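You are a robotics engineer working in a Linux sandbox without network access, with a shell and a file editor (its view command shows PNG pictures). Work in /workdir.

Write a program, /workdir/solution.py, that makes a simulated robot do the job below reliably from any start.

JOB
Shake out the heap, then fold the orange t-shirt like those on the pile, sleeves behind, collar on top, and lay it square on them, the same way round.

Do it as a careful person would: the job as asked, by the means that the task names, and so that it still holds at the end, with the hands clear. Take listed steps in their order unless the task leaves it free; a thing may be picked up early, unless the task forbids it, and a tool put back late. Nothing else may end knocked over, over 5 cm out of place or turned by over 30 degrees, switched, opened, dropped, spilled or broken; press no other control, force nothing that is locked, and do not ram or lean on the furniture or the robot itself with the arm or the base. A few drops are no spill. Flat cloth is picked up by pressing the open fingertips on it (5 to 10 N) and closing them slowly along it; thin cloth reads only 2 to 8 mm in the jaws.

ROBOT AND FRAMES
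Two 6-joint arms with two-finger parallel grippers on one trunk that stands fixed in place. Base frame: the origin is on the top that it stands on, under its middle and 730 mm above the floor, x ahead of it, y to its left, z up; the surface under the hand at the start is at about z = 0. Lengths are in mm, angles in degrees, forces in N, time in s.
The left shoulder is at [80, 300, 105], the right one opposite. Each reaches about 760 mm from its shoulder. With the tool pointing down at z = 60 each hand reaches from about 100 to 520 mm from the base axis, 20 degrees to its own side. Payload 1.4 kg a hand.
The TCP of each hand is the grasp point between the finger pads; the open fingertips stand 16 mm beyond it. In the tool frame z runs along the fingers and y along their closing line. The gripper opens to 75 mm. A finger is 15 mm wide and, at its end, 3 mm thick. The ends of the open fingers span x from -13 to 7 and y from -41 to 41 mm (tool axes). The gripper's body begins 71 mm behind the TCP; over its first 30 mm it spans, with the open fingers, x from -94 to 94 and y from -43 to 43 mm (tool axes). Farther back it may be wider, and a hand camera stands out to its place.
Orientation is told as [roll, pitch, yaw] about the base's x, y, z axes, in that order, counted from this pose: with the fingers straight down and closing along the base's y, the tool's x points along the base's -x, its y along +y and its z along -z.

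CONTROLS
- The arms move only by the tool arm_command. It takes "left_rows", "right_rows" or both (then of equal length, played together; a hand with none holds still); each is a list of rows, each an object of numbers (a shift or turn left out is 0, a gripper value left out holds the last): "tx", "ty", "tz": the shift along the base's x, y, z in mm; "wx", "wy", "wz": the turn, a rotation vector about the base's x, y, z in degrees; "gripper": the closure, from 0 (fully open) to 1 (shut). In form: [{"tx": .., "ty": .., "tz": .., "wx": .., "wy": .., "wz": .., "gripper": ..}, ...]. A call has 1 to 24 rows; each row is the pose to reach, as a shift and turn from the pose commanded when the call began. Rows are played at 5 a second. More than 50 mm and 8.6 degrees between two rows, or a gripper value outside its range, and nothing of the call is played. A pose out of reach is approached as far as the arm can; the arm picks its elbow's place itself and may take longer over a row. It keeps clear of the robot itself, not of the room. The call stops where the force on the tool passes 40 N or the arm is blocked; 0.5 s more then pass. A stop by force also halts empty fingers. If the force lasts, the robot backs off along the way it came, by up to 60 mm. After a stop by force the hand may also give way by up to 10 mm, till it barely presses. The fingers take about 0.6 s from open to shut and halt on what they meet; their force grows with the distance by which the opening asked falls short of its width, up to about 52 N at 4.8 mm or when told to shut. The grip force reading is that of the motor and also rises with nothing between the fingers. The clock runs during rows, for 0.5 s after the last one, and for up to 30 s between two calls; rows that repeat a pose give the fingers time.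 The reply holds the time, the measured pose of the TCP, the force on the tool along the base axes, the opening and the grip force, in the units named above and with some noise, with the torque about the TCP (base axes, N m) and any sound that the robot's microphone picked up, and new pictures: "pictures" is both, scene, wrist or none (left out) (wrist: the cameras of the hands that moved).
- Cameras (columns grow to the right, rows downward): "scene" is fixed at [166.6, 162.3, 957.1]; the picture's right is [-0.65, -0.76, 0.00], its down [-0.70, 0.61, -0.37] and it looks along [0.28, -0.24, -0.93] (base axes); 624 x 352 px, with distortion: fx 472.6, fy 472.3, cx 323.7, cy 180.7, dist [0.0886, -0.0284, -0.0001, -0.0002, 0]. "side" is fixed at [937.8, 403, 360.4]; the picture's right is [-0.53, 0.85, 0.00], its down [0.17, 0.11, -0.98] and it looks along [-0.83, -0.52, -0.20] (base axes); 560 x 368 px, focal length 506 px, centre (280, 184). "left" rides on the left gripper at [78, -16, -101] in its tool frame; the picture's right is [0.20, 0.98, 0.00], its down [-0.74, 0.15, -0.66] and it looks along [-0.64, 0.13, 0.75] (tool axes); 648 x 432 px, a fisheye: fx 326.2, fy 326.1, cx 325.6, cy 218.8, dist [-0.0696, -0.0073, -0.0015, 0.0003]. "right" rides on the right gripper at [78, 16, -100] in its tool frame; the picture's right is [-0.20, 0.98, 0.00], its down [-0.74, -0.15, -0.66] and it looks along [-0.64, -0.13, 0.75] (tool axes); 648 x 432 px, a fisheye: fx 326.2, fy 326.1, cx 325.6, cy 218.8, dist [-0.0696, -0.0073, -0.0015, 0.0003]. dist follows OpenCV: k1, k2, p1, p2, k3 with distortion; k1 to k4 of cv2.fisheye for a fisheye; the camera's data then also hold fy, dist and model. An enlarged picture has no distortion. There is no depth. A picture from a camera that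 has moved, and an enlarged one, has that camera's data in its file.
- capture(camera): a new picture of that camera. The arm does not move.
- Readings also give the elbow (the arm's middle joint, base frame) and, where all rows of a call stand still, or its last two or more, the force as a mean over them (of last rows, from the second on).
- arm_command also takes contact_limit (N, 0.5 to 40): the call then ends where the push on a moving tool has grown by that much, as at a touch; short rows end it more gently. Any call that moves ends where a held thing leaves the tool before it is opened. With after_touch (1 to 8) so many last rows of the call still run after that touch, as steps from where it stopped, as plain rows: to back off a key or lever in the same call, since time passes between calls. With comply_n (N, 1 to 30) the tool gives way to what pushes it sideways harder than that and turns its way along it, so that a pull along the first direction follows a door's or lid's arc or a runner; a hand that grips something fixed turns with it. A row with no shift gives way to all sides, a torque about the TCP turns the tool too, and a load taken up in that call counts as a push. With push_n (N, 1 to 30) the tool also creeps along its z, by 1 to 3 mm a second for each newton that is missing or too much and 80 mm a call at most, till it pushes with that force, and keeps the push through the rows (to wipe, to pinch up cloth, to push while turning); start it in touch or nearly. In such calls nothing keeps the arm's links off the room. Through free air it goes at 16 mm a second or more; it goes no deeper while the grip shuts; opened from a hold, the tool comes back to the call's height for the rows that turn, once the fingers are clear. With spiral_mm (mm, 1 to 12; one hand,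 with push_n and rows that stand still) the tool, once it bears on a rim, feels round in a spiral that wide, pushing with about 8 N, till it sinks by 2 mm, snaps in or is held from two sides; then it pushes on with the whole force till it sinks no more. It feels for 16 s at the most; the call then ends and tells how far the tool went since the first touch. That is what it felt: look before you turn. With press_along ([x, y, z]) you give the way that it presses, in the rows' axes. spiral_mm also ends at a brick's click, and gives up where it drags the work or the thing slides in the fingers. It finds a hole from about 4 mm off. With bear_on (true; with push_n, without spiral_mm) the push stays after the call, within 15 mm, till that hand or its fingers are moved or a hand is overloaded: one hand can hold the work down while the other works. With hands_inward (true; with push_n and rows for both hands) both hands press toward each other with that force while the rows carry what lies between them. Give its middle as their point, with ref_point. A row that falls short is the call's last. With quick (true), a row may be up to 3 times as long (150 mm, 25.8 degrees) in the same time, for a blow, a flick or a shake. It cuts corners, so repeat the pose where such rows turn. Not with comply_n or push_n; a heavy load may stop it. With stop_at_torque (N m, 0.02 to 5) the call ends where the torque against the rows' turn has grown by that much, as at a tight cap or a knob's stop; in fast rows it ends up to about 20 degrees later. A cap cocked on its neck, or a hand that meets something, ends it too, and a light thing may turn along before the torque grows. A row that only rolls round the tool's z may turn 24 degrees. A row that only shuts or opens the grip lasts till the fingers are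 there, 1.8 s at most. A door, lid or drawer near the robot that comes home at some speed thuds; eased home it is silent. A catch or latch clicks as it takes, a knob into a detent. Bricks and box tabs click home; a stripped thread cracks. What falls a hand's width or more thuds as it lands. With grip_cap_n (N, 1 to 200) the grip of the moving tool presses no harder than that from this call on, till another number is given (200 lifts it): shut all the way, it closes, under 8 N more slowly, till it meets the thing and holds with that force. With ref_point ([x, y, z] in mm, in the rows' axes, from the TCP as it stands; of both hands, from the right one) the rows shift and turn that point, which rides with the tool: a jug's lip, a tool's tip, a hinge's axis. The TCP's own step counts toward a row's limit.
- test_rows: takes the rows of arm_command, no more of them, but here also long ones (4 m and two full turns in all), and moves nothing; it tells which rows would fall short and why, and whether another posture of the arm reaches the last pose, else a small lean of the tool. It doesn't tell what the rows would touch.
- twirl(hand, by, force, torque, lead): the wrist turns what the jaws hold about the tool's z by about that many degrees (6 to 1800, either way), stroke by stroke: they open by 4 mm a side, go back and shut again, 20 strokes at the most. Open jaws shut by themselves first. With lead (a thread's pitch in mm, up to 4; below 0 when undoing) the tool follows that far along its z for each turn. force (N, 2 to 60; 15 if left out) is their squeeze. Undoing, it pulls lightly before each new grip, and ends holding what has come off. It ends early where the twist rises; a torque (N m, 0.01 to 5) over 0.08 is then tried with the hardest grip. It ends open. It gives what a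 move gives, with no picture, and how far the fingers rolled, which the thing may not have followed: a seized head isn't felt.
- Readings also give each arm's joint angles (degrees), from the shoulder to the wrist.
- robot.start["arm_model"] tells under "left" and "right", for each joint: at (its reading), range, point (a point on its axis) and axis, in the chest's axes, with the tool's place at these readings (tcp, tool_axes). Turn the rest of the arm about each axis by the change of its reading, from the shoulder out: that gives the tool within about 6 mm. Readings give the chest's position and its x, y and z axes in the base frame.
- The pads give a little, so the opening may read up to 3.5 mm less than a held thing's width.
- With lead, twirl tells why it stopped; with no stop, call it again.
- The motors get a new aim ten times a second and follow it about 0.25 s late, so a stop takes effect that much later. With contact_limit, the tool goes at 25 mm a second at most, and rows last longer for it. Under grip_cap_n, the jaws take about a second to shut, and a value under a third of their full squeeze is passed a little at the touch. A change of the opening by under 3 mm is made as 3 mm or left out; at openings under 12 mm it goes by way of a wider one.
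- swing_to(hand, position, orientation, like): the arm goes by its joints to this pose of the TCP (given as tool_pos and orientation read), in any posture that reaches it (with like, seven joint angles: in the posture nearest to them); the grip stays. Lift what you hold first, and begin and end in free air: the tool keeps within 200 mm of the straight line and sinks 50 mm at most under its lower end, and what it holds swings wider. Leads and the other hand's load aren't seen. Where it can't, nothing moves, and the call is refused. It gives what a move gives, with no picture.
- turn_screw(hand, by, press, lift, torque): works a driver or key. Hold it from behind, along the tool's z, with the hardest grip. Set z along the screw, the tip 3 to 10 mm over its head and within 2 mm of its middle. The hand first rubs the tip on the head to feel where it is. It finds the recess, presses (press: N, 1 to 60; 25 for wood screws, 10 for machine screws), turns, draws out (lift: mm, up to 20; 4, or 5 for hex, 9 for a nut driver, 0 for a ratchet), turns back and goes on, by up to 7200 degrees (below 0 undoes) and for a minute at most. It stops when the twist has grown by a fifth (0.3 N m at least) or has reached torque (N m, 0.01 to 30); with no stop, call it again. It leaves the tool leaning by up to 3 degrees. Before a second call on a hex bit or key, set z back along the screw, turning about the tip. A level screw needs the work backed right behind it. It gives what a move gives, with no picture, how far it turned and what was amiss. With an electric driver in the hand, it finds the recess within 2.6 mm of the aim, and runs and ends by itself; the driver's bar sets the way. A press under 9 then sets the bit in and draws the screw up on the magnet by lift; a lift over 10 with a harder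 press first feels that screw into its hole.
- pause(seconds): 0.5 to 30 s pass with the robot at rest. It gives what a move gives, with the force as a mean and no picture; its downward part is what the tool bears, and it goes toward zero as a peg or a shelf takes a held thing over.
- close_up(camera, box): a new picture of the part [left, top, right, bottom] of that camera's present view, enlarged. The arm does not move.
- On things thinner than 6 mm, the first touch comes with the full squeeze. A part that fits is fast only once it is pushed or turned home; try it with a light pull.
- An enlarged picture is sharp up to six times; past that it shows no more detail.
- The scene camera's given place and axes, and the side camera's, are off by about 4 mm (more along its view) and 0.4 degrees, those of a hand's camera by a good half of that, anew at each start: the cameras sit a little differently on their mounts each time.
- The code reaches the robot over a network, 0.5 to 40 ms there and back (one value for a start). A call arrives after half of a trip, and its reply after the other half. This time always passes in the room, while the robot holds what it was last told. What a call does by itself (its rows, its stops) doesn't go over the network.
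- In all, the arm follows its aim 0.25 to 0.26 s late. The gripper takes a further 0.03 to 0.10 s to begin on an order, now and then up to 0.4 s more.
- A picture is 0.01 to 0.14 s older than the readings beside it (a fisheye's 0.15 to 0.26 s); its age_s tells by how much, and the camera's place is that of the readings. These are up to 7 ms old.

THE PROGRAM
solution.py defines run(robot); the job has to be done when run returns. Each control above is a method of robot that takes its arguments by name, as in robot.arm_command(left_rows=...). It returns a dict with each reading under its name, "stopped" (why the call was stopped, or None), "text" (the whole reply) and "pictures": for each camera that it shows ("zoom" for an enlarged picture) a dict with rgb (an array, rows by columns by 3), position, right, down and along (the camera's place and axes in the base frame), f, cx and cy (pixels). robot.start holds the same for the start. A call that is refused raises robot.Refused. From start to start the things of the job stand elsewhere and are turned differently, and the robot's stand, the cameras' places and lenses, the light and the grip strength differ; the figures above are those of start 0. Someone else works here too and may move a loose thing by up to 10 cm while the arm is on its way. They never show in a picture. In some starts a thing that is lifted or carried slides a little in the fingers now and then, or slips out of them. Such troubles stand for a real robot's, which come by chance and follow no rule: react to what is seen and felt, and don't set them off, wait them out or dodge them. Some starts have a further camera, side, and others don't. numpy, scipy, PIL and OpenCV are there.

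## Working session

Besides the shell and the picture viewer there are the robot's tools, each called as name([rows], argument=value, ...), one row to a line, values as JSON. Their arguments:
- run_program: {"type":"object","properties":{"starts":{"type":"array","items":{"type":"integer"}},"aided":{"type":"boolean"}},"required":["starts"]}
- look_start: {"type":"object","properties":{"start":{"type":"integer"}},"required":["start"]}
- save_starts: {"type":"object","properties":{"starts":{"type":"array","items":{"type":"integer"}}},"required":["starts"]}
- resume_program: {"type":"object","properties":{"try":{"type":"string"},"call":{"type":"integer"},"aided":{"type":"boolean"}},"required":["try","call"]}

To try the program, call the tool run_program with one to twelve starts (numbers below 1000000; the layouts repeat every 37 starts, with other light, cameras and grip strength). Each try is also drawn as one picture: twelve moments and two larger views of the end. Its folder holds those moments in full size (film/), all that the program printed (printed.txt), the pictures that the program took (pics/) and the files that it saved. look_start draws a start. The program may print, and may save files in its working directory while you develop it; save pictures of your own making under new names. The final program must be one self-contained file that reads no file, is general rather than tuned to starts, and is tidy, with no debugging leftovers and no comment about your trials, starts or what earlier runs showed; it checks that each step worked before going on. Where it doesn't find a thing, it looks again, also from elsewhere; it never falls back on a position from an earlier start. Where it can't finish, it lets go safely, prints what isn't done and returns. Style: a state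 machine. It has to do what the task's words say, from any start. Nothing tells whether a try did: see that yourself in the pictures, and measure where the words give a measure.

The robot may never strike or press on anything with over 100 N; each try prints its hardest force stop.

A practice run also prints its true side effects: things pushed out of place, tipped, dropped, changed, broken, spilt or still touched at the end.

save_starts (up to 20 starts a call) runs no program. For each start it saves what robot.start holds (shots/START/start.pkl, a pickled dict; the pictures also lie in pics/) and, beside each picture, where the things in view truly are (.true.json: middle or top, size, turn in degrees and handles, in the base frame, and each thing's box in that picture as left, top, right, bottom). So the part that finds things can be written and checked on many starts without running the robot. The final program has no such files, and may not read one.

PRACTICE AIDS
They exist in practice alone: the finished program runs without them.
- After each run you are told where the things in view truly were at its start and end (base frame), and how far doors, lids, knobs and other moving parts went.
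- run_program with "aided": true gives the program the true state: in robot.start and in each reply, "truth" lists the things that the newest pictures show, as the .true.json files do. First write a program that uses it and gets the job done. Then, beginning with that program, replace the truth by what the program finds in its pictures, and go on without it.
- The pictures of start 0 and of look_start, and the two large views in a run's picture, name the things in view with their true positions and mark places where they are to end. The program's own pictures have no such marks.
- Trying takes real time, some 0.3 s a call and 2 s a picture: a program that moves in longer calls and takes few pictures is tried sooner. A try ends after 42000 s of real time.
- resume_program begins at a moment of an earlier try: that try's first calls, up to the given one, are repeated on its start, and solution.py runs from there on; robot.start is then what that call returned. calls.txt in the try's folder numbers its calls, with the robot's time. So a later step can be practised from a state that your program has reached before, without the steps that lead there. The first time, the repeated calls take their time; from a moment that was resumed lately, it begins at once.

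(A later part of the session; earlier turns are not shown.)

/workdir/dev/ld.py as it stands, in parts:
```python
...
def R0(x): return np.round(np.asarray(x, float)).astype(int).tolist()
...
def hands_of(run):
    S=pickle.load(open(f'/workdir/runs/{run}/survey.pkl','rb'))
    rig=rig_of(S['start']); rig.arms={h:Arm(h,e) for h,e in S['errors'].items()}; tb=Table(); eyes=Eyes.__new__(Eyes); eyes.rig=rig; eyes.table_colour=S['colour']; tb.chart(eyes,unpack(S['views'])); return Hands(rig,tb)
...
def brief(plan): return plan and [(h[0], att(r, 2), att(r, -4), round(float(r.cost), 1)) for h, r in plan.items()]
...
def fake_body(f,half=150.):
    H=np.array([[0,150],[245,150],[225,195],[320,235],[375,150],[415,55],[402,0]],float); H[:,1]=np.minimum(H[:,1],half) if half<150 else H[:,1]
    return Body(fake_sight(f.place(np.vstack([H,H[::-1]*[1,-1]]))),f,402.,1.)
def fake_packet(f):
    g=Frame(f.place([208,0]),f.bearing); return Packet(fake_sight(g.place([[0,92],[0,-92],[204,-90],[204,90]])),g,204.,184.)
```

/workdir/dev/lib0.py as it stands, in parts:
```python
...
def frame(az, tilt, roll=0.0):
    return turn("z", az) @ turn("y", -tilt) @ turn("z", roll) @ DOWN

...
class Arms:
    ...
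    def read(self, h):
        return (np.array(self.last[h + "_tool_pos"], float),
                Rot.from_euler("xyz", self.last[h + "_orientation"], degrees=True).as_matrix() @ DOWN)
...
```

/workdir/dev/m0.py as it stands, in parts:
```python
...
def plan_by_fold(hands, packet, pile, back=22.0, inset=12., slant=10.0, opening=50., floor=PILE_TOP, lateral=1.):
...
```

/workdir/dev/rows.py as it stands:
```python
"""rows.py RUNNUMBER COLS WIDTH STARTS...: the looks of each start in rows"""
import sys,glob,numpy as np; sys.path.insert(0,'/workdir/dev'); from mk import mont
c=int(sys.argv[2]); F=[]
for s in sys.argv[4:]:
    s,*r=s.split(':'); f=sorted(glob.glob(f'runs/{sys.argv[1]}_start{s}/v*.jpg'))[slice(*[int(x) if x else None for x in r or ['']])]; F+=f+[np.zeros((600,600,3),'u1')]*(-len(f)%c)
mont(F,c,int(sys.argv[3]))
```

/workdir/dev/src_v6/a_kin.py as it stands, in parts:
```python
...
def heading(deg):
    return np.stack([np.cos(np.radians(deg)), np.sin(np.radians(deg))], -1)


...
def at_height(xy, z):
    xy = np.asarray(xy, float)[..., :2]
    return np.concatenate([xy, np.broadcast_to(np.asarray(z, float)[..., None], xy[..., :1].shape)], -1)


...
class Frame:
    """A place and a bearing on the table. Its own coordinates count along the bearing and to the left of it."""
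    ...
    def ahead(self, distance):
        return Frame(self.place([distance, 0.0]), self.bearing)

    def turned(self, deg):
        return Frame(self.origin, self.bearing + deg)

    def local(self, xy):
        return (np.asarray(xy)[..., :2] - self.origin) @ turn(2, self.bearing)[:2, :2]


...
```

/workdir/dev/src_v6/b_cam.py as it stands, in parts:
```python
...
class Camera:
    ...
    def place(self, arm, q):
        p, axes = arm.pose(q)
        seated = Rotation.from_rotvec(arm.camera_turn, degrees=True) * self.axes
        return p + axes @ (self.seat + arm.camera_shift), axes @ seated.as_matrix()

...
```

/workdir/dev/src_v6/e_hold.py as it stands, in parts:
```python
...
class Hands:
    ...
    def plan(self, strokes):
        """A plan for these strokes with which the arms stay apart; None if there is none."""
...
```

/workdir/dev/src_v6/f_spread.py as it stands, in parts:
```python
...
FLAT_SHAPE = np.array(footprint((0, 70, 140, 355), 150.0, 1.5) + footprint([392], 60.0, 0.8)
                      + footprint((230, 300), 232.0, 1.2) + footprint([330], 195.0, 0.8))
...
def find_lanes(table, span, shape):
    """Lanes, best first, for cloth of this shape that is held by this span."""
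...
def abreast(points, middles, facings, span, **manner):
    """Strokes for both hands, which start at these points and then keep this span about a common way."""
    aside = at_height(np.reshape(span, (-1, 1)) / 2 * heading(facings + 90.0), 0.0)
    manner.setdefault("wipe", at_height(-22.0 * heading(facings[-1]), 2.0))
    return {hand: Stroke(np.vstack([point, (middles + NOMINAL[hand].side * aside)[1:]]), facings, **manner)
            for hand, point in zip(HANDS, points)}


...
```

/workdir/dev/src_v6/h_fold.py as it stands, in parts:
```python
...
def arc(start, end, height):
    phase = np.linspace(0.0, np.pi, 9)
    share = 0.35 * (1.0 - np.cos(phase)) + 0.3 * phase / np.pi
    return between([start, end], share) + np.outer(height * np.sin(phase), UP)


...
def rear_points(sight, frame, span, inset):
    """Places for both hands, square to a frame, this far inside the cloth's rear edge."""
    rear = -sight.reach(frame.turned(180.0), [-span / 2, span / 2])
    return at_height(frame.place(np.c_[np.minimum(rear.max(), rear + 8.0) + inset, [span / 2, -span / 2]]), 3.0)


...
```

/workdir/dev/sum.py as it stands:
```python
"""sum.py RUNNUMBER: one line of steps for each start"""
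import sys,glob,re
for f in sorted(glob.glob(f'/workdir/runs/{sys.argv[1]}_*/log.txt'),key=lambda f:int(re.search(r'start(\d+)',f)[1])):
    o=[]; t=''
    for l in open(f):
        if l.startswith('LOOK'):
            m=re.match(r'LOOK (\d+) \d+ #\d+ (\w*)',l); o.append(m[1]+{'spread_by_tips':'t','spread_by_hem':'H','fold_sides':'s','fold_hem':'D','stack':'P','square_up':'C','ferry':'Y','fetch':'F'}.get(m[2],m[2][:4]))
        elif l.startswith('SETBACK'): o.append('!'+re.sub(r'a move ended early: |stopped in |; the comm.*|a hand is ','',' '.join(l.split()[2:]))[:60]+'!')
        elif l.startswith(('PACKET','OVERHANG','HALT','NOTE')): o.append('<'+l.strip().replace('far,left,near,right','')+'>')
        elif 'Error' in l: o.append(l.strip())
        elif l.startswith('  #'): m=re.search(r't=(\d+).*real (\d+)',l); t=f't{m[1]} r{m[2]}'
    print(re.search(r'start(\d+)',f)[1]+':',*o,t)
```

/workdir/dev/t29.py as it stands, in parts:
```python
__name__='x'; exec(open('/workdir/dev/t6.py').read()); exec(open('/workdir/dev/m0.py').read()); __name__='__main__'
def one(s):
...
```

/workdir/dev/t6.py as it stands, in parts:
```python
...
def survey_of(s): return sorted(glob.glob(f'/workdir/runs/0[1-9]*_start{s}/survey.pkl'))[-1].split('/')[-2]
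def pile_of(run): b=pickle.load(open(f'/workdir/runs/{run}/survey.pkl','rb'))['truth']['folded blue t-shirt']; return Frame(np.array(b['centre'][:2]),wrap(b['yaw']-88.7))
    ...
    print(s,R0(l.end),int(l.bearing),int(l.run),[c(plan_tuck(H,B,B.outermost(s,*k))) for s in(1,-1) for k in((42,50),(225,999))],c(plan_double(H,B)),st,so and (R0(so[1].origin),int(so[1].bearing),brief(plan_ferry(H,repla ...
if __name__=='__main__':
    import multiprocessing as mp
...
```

View /workdir/dev/m.png

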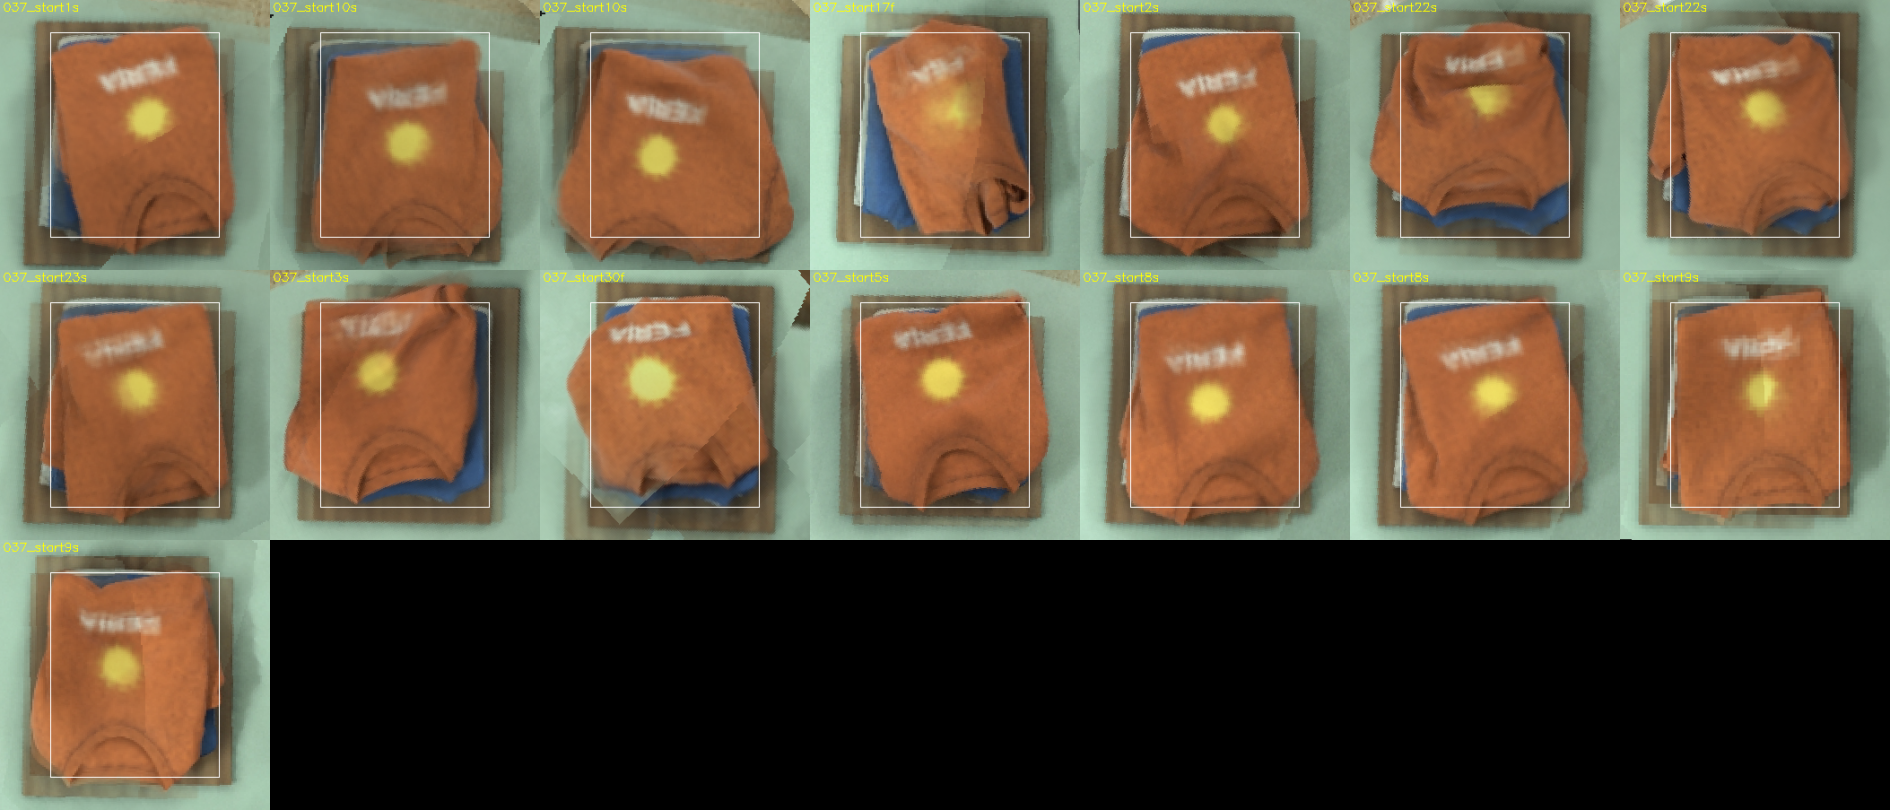

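```bash
cd /workdir && cat dev/hook.py | head -70; awk '/-> STACK/{f=1} /-> SQUARE_UP/{f=0} f' runs/037_start1/log.txt | tail -9 | cut -c1-260; sed -n 222,227p runs/037_start1/calls.txt | cut -c1-300
```

```text
# ======== DEV HOOKS
import builtins, pickle, time, traceback, os
LOG = open('log.txt', 'w')
np.set_printoptions(precision=1, suppress=True, linewidth=220, legacy='1.25')
def log(*a): builtins.print(*a, file=LOG, flush=True)
def R0(x): return np.round(np.asarray(x, float)).astype(int).tolist()
class Spy:
    def __init__(s, robot):
        s.r = robot; s.start = robot.start; s.Refused = robot.Refused; s.n = 0; s.t = robot.start['time_s']; s.t0 = time.time(); s.truth = {}; s.note(robot.start)
    def note(s, r):
        for t in r.get('truth', []) or []: s.truth[t['name']] = t
    def __getattr__(s, name):
        def call(**kw):
            if time.time() - s.t0 > CAP + 400: raise Halt('hard cap')
            r = getattr(s.r, name)(**kw); s.n += 1; s.note(r)
            if name == 'arm_command':
                odd = [l for l in r['text'].split('\n') if not l.startswith(('left_', 'right_', 'chest', 'time_s')) and 'joints allow' not in l and 'stops so far' not in l]
                log('  #%d t=%.1f (+%.1f, %d rows, real %.0f)' % (s.n, r['time_s'], r['time_s'] - s.t, len(kw.get('left_rows') or kw.get('right_rows')), time.time() - s.t0),
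                    *['%s %s F%s w%.1f' % (h[0], R0(r[h + '_tool_pos']), R0(r[h + '_contact_force']), r[h + '_width']) for h in HANDS], ('STOPPED %s' % r['stopped']) if r['stopped'] else '', ('ODD %s' % odd) if odd else '')
            s.t = r.get('time_s', s.t)
            return r
        return call
def pack(views): return [(v.hand, cv2.imencode('.jpg', v.rgb[..., ::-1], [1, 97, cv2.IMWRITE_JPEG_SAMPLING_FACTOR, cv2.IMWRITE_JPEG_SAMPLING_FACTOR_444])[1], v.joints) for v in views]
def top(im): return np.ascontiguousarray(np.swapaxes(im, 0, 1)[::-1, ::-1, ::-1]).clip(0, 255).astype('u1')
def errors_of(rig): return {h: a.errors for h, a in rig.arms.items()}
NLOOK = [0]
def save_sight(robot, eyes, sight, tag='', marks=(), lines=()):
    n = NLOOK[0]; NLOOK[0] += 1; t = robot.truth.get('orange t-shirt')
    log('LOOK', n, tag, 'call', robot.n, 'area %.0f' % sight.area, t and {k: R0(t[k]) if k != 'lies_open' else t[k] for k in ('own_corners', 'neck', 'top_z', 'lies_open') if k in t})
    pickle.dump(dict(views=pack(sight.mosaic.views), outline=sight.outline, truth=dict(robot.truth), errors=errors_of(eyes.rig), colour=eyes.table_colour, tag=tag, call=robot.n), open('look%02d.pkl' % n, 'wb'))
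    im = (np.exp(sight.mosaic.tint) * [140, 168, 146] * sight.mosaic.seen[..., None]).clip(0, 255).astype('u1')
    for l in lines: cv2.polylines(im, [(sight.grid.cells(l) * 8).astype('i4')], False, (255, 255, 255), 1, 16, 3)
    for i, m in enumerate(marks): cv2.circle(im, tuple(sight.grid.cells(m).astype(int).tolist()), 4, ((0, 0, 255), (0, 255, 0), (0, 0, 0))[min(i, 2)], -1)
    c = sight.grid.cells((sight.outline.min(0) + sight.outline.max(0)) / 2); im = top(cv2.getRectSubPix(im, (300, 300), tuple(np.round(c) + .5)))
    cv2.putText(im, tag, (3, 294), 0, 0.42, (0, 0, 0), 1, 16); cv2.imwrite('v%02d.jpg' % n, im, [1, 93])
def resumed(robot):
    import zlib, base64
    S = pickle.loads(zlib.decompress(base64.b85decode(STATE)))
    robot.start = dict(robot.start, pictures=S['pictures']); robot.truth = {**S['truth'], **robot.truth}
    rig = Rig(robot); rig.cameras = {h: Camera(dict(S['pose'], pictures=S['pictures']), h) for h in HANDS}; rig.arms = {h: Arm(h, np.array(e)) for h, e in S['errors'].items()}; eyes = Eyes(rig); eyes.table_colour = {h: np.array(c) for h, c in S['colour'].items()}
    rig.opening = {h: 0.0 if rig.width(h) < 15 else rig.width(h) for h in HANDS}
    table = Table(); table.__dict__.update({k: np.frombuffer(v, 'i2').reshape(table.grid.shape).astype(bool if k == 'bare' else float) for k, v in S['table'].items()})
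    return rig, eyes, table, Hands(rig, table)
NSNAP = [0]
def snap(robot, cams=('scene', 'side')):
    for c in cams:
        try: cv2.imwrite('p%02d_%s.jpg' % (NSNAP[0], c), robot.capture(camera=c)['pictures'][c]['rgb'][..., ::-1])
        except Exception: pass
    NSNAP[0] += 1
def att(r, i):
    k = np.nanargmin(np.abs(r.choices[i] - r.postures[i]).sum(1)); return (int(wrap(TWIST[k] - 90, 180)), int(LEAN[k]), int(ROLL[k]))
def brief(plan): return plan and [(h[0], att(r, 2), att(r, -4), round(float(r.cost), 1)) for h, r in plan.items()]
class Halt(Exception): pass
CAP = 600; SPY = [None]
def flush_look(): pass
def run(robot):
    SPY[0] = robot = Spy(robot)
    try: main(robot)
    except Halt as e: log('HALT', e)
    except Exception: log(traceback.format_exc())
    flush_look()
PILE [438, 168] 10.0 ('truth at', [0, -2], -2.0)
PINCH [('l', (15, -20, 0), (15, -10, 0), 5.6), ('r', (0, 10, 0), (15, 0, 30), 5.5)]
  #219 t=362.0 (+4.1, 10 rows, real 1911) l [387, -124, 138] F[-1, 2, 0] w52.5 r [398, -329, 157] F[0, -1, 1] w52.5  
  #220 t=367.0 (+5.0, 22 rows, real 1983) l [353, -161, 21] F[1, -2, 10] w6.4 r [410, -297, 23] F[0, -1, 7] w7.8  
  #221 t=368.0 (+1.0, 1 rows, real 2013) l [353, -162, 26] F[2, -4, 2] w6.4 r [410, -295, 26] F[0, 0, 1] w7.5  
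  #222 t=373.3 (+5.3, 24 rows, real 2126) l [354, 125, 361] F[-1, -1, -1] w6.1 r [379, -25, 368] F[0, 0, 0] w7.0  
  #223 t=378.7 (+5.4, 24 rows, real 2228) l [357, 232, 201] F[-2, -1, -2] w6.1 r [377, 86, 205] F[-2, -2, -2] w7.0  
  #224 t=380.4 (+1.7, 6 rows, real 2277) l [483, 251, 96] F[1, 0, 0] w6.1 r [502, 112, 97] F[-2, -2, 0] w6.7  
  #225 t=383.3 (+2.9, 11 rows, real 2338) l [529, 257, 154] F[2, 0, 1] w29.9 r [548, 120, 152] F[-2, -2, -2] w30.7  
222 373.3 s arm_command
223 378.7 s arm_command
224 380.4 s arm_command
225 383.3 s arm_command
226 386.5 s arm_command
227 386.5 s capture
```

```bash
cd /workdir && cat > dev/t28.py <<'E'
__name__='x'; exec(open('/workdir/dev/t6.py').read()); exec(open('/workdir/dev/m0.py').read()); __name__='__main__'
def dbl(hands, body, inset, span, leeway, lateral):
    back = body.frame.ahead(body.length).turned(180.0)
    points = rear_points(body.sight, back, span, inset)[::-1]
    short = body.length - body.frame.local(points)[:, 0].mean()
    end = body.frame.place([short + 12, 0.0])
    strokes = abreast(points, arc(points.mean(0), at_height(end, 26.0), 160.0-inset), np.full(9, body.frame.bearing), span, leeway=leeway)
    return hands.plan({h: replace(s, across=s.across+lateral) for h,s in strokes.items()})
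def one(s):
    r=survey_of(s); H=hands_of(r); pile=pile_of(r)
    l=next(find_lanes(H.table,283.,FLAT_SHAPE)); f=Frame(l.end-35*heading(l.bearing),l.bearing); B=fake_body(f,84.); U=fake_packet(f.ahead(-208-12))
    b=lambda p: p and ' '.join(f'{h}{a[:2]}{c:.0f}'.replace(' ','') for h,a,e,c in sorted(brief(p)))
    print(s,R0(f.origin),int(l.bearing),'L',b(dbl(H,B,12,136,90,0)),'S',b(dbl(H,B,20,146,60,90)),'F',b(plan_by_fold(H,U,pile)),flush=True)
import multiprocessing as mp
with mp.Pool(2) as p: p.map(one,[int(a) for a in sys.argv[1:]] or range(37),1)
E
python3 dev/t28.py | sort -n
```

```text
0 [197, -311] 18 L l(15,-40)8 r(-30,30)5 S l(-30,-40)7 r(0,-20)1 F l(15,0)3 r(0,0)6
1 [187, -301] 18 L l(15,-40)7 r(-30,10)2 S l(-30,-40)7 r(0,-10)1 F l(0,-10)3 r(0,0)5
2 [176, -267] 12 L l(15,-40)6 r(-30,10)4 S l(-30,-40)6 r(15,-10)2 F l(15,0)2 r(0,0)6
3 [208, -314] 24 L l(15,-40)6 r(-45,20)4 S l(-30,-40)7 r(0,-20)1 F l(0,-10)5 r(0,0)4
4 [167, 261] -18 L l(15,10)4 r(-60,-40)10 S l(-15,-10)1 r(0,20)2 F None
5 [208, -294] 24 L l(30,-30)5 r(-45,10)4 S l(-15,-40)5 r(0,-20)1 F l(0,0)2 r(-15,0)8
6 [198, -284] 24 L l(15,-30)5 r(-30,20)3 S l(-15,-40)5 r(0,-20)1 F None
7 [155, -244] 6 L l(45,-40)8 r(-30,10)10 S l(-30,-40)6 r(-15,-20)4 F None
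8 [176, -277] 12 L l(15,-40)6 r(-15,0)2 S l(-30,-40)6 r(15,-10)1 F l(15,0)2 r(-15,0)4
9 [128, 4] -24 L l(30,-40)10 r(15,-10)2 S l(0,-30)3 r(0,0)1 F l(0,0)2 r(-15,0)4
10 [228, -384] 24 L None S None F l(-30,-40)8 r(0,0)6
11 [155, -264] 6 L l(30,-40)8 r(-15,20)9 S l(-30,-40)6 r(15,-10)3 F None
12 [176, -237] 12 L l(15,-40)5 r(-30,10)4 S l(-15,-40)5 r(15,-10)2 F l(0,0)2 r(0,0)6
13 [198, -284] 24 L l(0,-30)4 r(-30,10)2 S l(-30,-30)5 r(0,-10)1 F l(0,0)4 r(0,0)4
14 [197, -311] 18 L l(30,-40)8 r(-45,20)4 S l(-45,-40)9 r(0,-20)1 F l(0,-20)3 r(0,0)6
15 [120, -13] -30 L l(60,-40)10 r(0,-10)4 S l(0,-40)4 r(0,0)1 F l(0,0)2 r(0,0)3
16 [156, -237] 12 L l(30,-30)5 r(-15,10)8 S l(-30,-30)4 r(-30,-10)3 F None
17 [177, -211] 18 L l(15,-30)4 r(-15,10)3 S l(0,-30)3 r(-15,-10)2 F None
18 [146, -207] 12 L l(15,-30)3 r(60,-30)12 S l(-15,-30)3 r(-15,-20)3 F None
19 [187, -231] 18 L l(15,-30)4 r(-30,10)3 S l(0,20)2 r(15,-10)2 F l(0,0)2 r(0,0)6
20 [166, -257] 12 L l(0,-40)6 r(-30,0)5 S l(-15,-40)5 r(15,-10)2 F l(0,0)2 r(-15,0)5
21 [208, -304] 24 L l(0,-40)6 r(-45,30)6 S l(-30,-40)6 r(0,-20)1 F l(0,0)3 r(-15,0)6
22 [176, -327] 12 L None S None F l(-15,-20)5 r(0,0)4
23 [166, -287] 12 L l(15,-40)7 r(-30,10)3 S l(-30,-40)6 r(0,-10)2 F l(15,0)2 r(0,0)4
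24 [187, -251] 18 L l(15,-30)5 r(-30,10)3 S l(0,30)4 r(15,-20)2 F l(0,0)2 r(-15,0)8
25 [170, 238] -30 L l(30,10)4 r(0,-20)2 S l(-15,-10)2 r(0,0)1 F None
26 [167, -271] 18 L l(0,-40)6 r(-30,0)4 S l(-15,-40)5 r(15,-10)1 F l(15,0)3 r(0,0)4
27 [188, -264] 24 L l(0,-30)3 r(-30,10)3 S l(0,20)2 r(15,-10)1 F l(0,0)3 r(-15,0)4
28 [167, -261] 18 L l(15,-30)4 r(-15,10)4 S l(-15,-30)3 r(15,-10)2 F l(15,0)3 r(0,0)4
29 [177, -211] 18 L l(0,-30)3 r(-15,10)3 S l(0,-30)3 r(-15,-10)2 F l(0,0)3 r(-15,0)5
30 [170, 208] -30 L l(30,0)4 r(15,-10)2 S l(-15,-20)2 r(0,0)1 F None
31 [188, -254] 24 L l(0,-30)4 r(-30,10)4 S l(0,20)2 r(0,-10)1 F l(0,0)2 r(0,0)5
32 [118, 6] 24 L l(-15,0)2 r(-30,-40)8 S l(0,0)1 r(0,-30)3 F None
33 [208, -324] 24 L l(15,-40)6 r(-45,20)4 S l(-30,-40)7 r(0,-20)1 F l(-15,-10)5 r(0,0)5
34 [200, -308] 30 L l(15,-30)6 r(-30,10)3 S l(-30,-30)5 r(0,-10)1 F l(15,0)4 r(0,0)4
35 [156, -257] 12 L l(15,-40)7 r(-30,10)8 S l(-15,-40)5 r(15,-20)3 F None
36 [208, -294] 24 L l(15,-40)6 r(-30,20)3 S l(-30,-40)7 r(0,-20)1 F l(0,-10)4 r(0,0)6
```

```bash
cd /workdir; python3 dev/sum.py 037 | sed -E 's/<OVERHANG[^>]*>/<O>/g; s/<PACKET[^>]*>//g'; grep -hE -B3 "SETBACK.*(reach|free way)" runs/037_start{22,8,10,23,30}/log.txt | cut -c1-330
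```

```text
1: 0t 1t 2t 3H 4s 5s 6s 7s 8D  9P <O> 10C <O> 11C t424 r2473
2: 0t 1t 2t 3H 4H 5H 6t 7H 8s 9s 10s 11s 12D  13P <O> 14C <O> 15C <O> 16C <O> 17C <O> 18C <O> <HALT checked> 19C t637 r3777
3: 0t 1t 2t 3t 4t 5H 6H 7H 8H 9t 10H 11H 12H 13H 14t 15H 16s 17s 18s 19s 20D  21P <O> 22C <O> <HALT checked> 23C t819 r4986
5: 0t 1t 2t 3H 4s 5s 6s 7s 8D !empty! 9D !row 5 (right hand): the force on the tool passed its limit a! 10D  11P <O> 12C !empty! <O> 13C <O> 14C t491 r2867
8: 0t 1t 2t 3H 4H 5H 6s 7s 8s 9s 10D  11P <O> 12C <O> 13C <O> 14C <O> 15C <O> 16C <O> 17C !empty! <O> 18C <O> 19shak 20t !out of reach! !out of reach! 21t 22t 23t 24t 25H 26H 27H 28s 29s 30s 31s 32D  33P <O> 34C <O> <HALT checked> 35C t1086 r5444
9: 0t 1t 2H 3s 4s 5s 6s 7D  8P <O> 9C <O> 10shak 11t 12t 13t 14t 15H 16H 17t 18H 19s 20s 21s 22s 23D  24P <O> 25C <O> 26C <O> 27C <O> <HALT checked> 28C t951 r5280
10: 0t 1H 2s 3s 4s 5s 6D  7P <O> 8C <O> 9C !out of reach! <O> 10C <O> 11C <O> 12C <O> 13C <O> 14C <O> 15shak 16t 17t 18t 19t 20H 21H 22H 23s 24s 25s 26s 27D  28P <O> <HALT checked> 29C t928 r5127
15: 0t 1H 2s 3s 4s 5s 6t 7t 8t 9t 10H 11H 12H 13H 14s 15s 16s 17s 18t 19t 20H 21H 22s !empty! 23s 24s 25s 26s 27t 28t 29t 30H 31H 32t 33H 34s 35s 36s 37s <HALT time> t1205 r5852
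17: 0t 1t 2H 3s 4s 5s 6s 7D  8P  9t 10t 11t 12t 13t 14t 15t 16H 17H 18H 19t 20H 21s 22s 23s 24s 25D  26P  27Y <O> 28C <O> 29C <O> 30C <HALT time> t1091 r5819
22: 0t 1t 2t 3H 4H 5s 6s 7s 8s 9D  10P <O> 11C <O> 12shak 13t 14t 15t 16t 17H 18H 19H 20H !out of reach! !out of reach! !out of reach! 21H !out of reach! !out of reach! !out of reach! 22H 23s 24s 25s 26s 27D  28P <O> 29C <O> 30C <O> <HALT checked> 31C t1011 r5366
23: 0t !the arms find no free way! !the arms find no free way! 1t 2t 3H 4s !empty! 5s 6s 7s 8s 9t 10t 11t 12H 13s !empty! 14s 15s 16s 17s 18D !empty! 19D  20P <O> 21C <O> 22C <O> <HALT checked> 23C t734 r3831
30: 0t 1t 2H 3s 4s 5s 6s 7D  8P  9Y <O> 10C !the arms find no free way! <O> 11C <O> 12C !the arms find no free way! <O> 13C t494 r2833
PINCH [('l', (-15, -30, 0), (-15, -20, 0), 9.0), ('r', (-30, 0, 0), (-30, 0, 0), 4.9)]
  #389 t=715.1 (+3.8, 11 rows, real 4259) l [420, 77, 239] F[-3, 2, -3] w44.7 r [192, -432, 149] F[0, 0, 0] w45.4  
  #390 t=718.8 (+3.7, 22 rows, real 4267) l [146, -207, 28] F[-1, 2, 9] w44.6 r [236, -449, 15] F[-1, 0, 9] w45.3  ODD ["left hand out of reach, approached as far as the arm can: row 16 (row 16: the arm would meet the robot's body; short by 4.0 mm and 1.0 degrees)"]
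SETBACK spread_by_hem a move ended early: out of reach
SETBACK turn_face_down a move ended early: out of reach
SETBACK shake_out a move ended early: out of reach
--
PINCH [('l', (-15, -40, 0), (-15, -20, 0), 10.2), ('r', (-30, 0, 0), (-30, 0, 0), 4.9)]
  #402 t=743.2 (+7.3, 24 rows, real 4322) l [141, -202, 30] F[-1, 3, 6] w45.2 r [228, -450, 14] F[1, 0, 5] w44.5  
  #403 t=744.1 (+0.9, 9 rows, real 4327) l [141, -202, 29] F[-1, 2, 8] w45.1 r [228, -450, 14] F[0, 0, 10] w44.5  ODD ["left hand out of reach, approached as far as the arm can: row 2 (row 2: the arm would meet the robot's body; short by 4.0 mm and 1.0 degrees)"]
SETBACK spread_by_hem a move ended early: out of reach
SETBACK turn_face_down a move ended early: out of reach
SETBACK shake_out a move ended early: out of reach
--
  #386 t=655.5 (+5.7, 24 rows, real 3789) l [374, 12, 213] F[3, -3, 1] w2.4 r [483, -316, 211] F[2, 0, 2] w3.0  
  #387 t=657.6 (+2.1, 8 rows, real 3808) l [157, -71, 37] F[2, -4, 0] w2.4 r [277, -392, 33] F[2, 2, 1] w3.0  
  #388 t=659.4 (+1.8, 7 rows, real 3820) l [159, -74, 37] F[0, -1, 1] w26.4 r [276, -396, 34] F[0, 0, 1] w27.0  ODD ["left hand out of reach, approached as far as the arm can: row 1 (row 1: the arm can't take that pose from this posture; short by 0.0 mm and 3.0 degrees)"]
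SETBACK spread_by_tips a move ended early: out of reach
SETBACK shake_out a move ended early: out of reach
--
  #226 t=360.2 (+0.9, 1 rows, real 2066) l [584, 178, 80] F[-5, 0, 0] w6.0 r [444, 35, 81] F[1, 1, 1] w3.6  
  #227 t=361.9 (+1.7, 6 rows, real 2105) l [593, 176, 94] F[-8, -1, -3] w6.0 r [439, 26, 96] F[3, 4, 0] w3.6  
  #228 t=363.3 (+1.4, 9 rows, real 2129) l [597, 177, 94] F[-2, -1, 0] w29.9 r [442, 29, 96] F[0, 1, 1] w27.8  ODD ["right hand out of reach, approached as far as the arm can: row 1 (row 1: the arm can't take that pose from this posture; short by 0.0 mm and 3.0 degrees)"]
SETBACK square_up a move ended early: out of reach
--
  #85 t=91.3 (+1.7, 6 rows, real 102) l [177, 502, 345] F[0, 1, 0] w0.0 r [561, -251, 264] F[-2, -1, 0] w0.0  
LOOK 0 0 #86 spread_by_tips  call 86 area 26556 {'own_corners': [[315, -326, 2], [315, -263, 1], [317, -185, 1], [390, -311, 1]], 'neck': [316, -252, 51], 'top_z': 102, 'lies_open': 0.2}
PINCH [('r', (-30, -10, 0), (-30, 0, 0), 7.3), ('l', (-60, -30, 0), (-60, -10, 0), 13.4)]
SETBACK spread_by_tips the arms find no free way
SETBACK shake_out the arms find no free way
--
LACKS [[13, 3], [0, -17], [-25, 0], [-15, 13]] ([[-70, -5, 64], [-80, 55, 55], [16, -39, 78], [-29, 12, 83]], [-91, -15])
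LOOK 10 10 #242 square_up  call 242 area 34480 {'own_corners': [[-116, 115, 64], [-148, 63, 55], [-159, 197, 78], [-158, 129, 83]], 'neck': [-94, 108, 63], 'top_z': 97, 'lies_open': 0.24}
PINCH [('l', (15, -10, 0), (15, -10, 0), 1.1), ('r', (15, 10, 0), (15, 10, 0), 1.6)]
SETBACK square_up the arms find no free way
--
LACKS [[16, 5], [0, 0], [-10, 0], [0, 19]] ([[-73, -7, 64], [-81, 54, 55], [0, -46, 74], [-34, 11, 82]], [-85, -15])
LOOK 12 12 #267 square_up  call 267 area 35584 {'own_corners': [[-113, 114, 64], [-147, 63, 55], [-142, 192, 74], [-154, 126, 82]], 'neck': [-98, 112, 51], 'top_z': 96, 'lies_open': 0.25}
PINCH [('r', (-30, -20, 0), (-30, -20, 0), 5.1), ('l', (-15, 0, 0), (-15, 0, 0), 1.1)]
SETBACK square_up the arms find no free way
```

```bash
cd /workdir && python3 dev/rows.py 037 9 215 15:0:27 && grep -E "BODY|STATE" runs/037_start15/log.txt | head -24 | cut -c1-150
```

```text
STATE survey -> SHAKE_OUT call 78 t 82 real 94 cpu 4.0
BODY [458, -110] -161 len 270 k 3.8 [156, 159, 164, 165, 165, 169, 182] [157, 151, 148, 146, 143, 153, 203]
BODY [115, -16] -28 len 423 k 5.1 [153, 156, 156, 156, 155, 192, 186] [156, 154, 154, 153, 184, 222, 172]
STATE shake_out -> FOLD_SIDES call 125 t 168 real 785 cpu 2.1
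BODY [115, -16] -28 len 423 k 5.0 [154, 157, 156, 157, 156, 193, 187] [156, 154, 153, 152, 181, 221, 171]
BODY [108, -15] -27 len 427 k 4.7 [73, 74, 79, 95, 158, 183, 137] [147, 147, 149, 148, 182, 222, 169]
BODY [117, -10] -29 len 411 k 3.5 [64, 69, 76, 95, 159, 185, 140] [64, 63, 84, 107, 187, 201, 154]
BODY [111, -12] -29 len 418 k 5.4 [60, 65, 71, 73, 72, 68, 64] [60, 59, 79, 104, 180, 197, 148]
BODY [110, -11] -30 len 411 k 2.5 [64, 71, 77, 78, 79, 78, 77] [64, 64, 81, 73, 83, 81, 81]
STATE fold_sides -> FOLD_HEM call 171 t 253 real 1213 cpu 0.3
BODY [110, -11] -30 len 411 k 2.4 [64, 71, 77, 78, 79, 78, 77] [64, 64, 81, 73, 83, 81, 81]
STATE fold_hem -> SHAKE_OUT call 171 t 253 real 1213 cpu 0.1
BODY [463, -97] -167 len 283 k 4.1 [157, 160, 160, 159, 157, 157, 164] [157, 157, 157, 155, 153, 155, 206]
BODY [133, -19] -32 len 356 k 4.7 [157, 157, 156, 150, 188, 193, 188] [157, 153, 151, 147, 153, 185, 183]
BODY [131, -16] -34 len 370 k 4.3 [157, 156, 154, 151, 171, 189, 186] [160, 155, 158, 157, 195, 215, 220]
BODY [133, -15] -35 len 369 k 3.2 [158, 156, 155, 154, 185, 221, 174] [162, 152, 154, 154, 192, 212, 223]
BODY [135, -16] -36 len 375 k 1.3 [155, 153, 153, 155, 180, 196, 191] [158, 149, 150, 154, 152, 164, 170]
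STATE shake_out -> FOLD_SIDES call 306 t 538 real 3159 cpu 2.2
BODY [135, -16] -36 len 375 k 1.3 [155, 153, 154, 155, 181, 196, 191] [158, 149, 150, 154, 151, 163, 170]
BODY [133, -15] -36 len 376 k 1.7 [80, 84, 83, 84, 172, 164, 143] [154, 149, 150, 153, 152, 162, 170]
BODY [127, 7] -38 len 389 k 1.4 [67, 72, 76, 79, 169, 164, 146] [59, 91, 121, 143, 154, 163, 169]
BODY [132, 2] -38 len 383 k 1.4 [71, 76, 80, 82, 84, 83, 87] [66, 95, 123, 143, 153, 161, 167]
BODY [130, 1] -39 len 393 k 3.1 [69, 74, 77, 78, 79, 83, 86] [63, 88, 87, 75, 69, 68, 70]
STATE fold_sides -> FOLD_HEM call 354 t 631 real 3538 cpu 0.3
```

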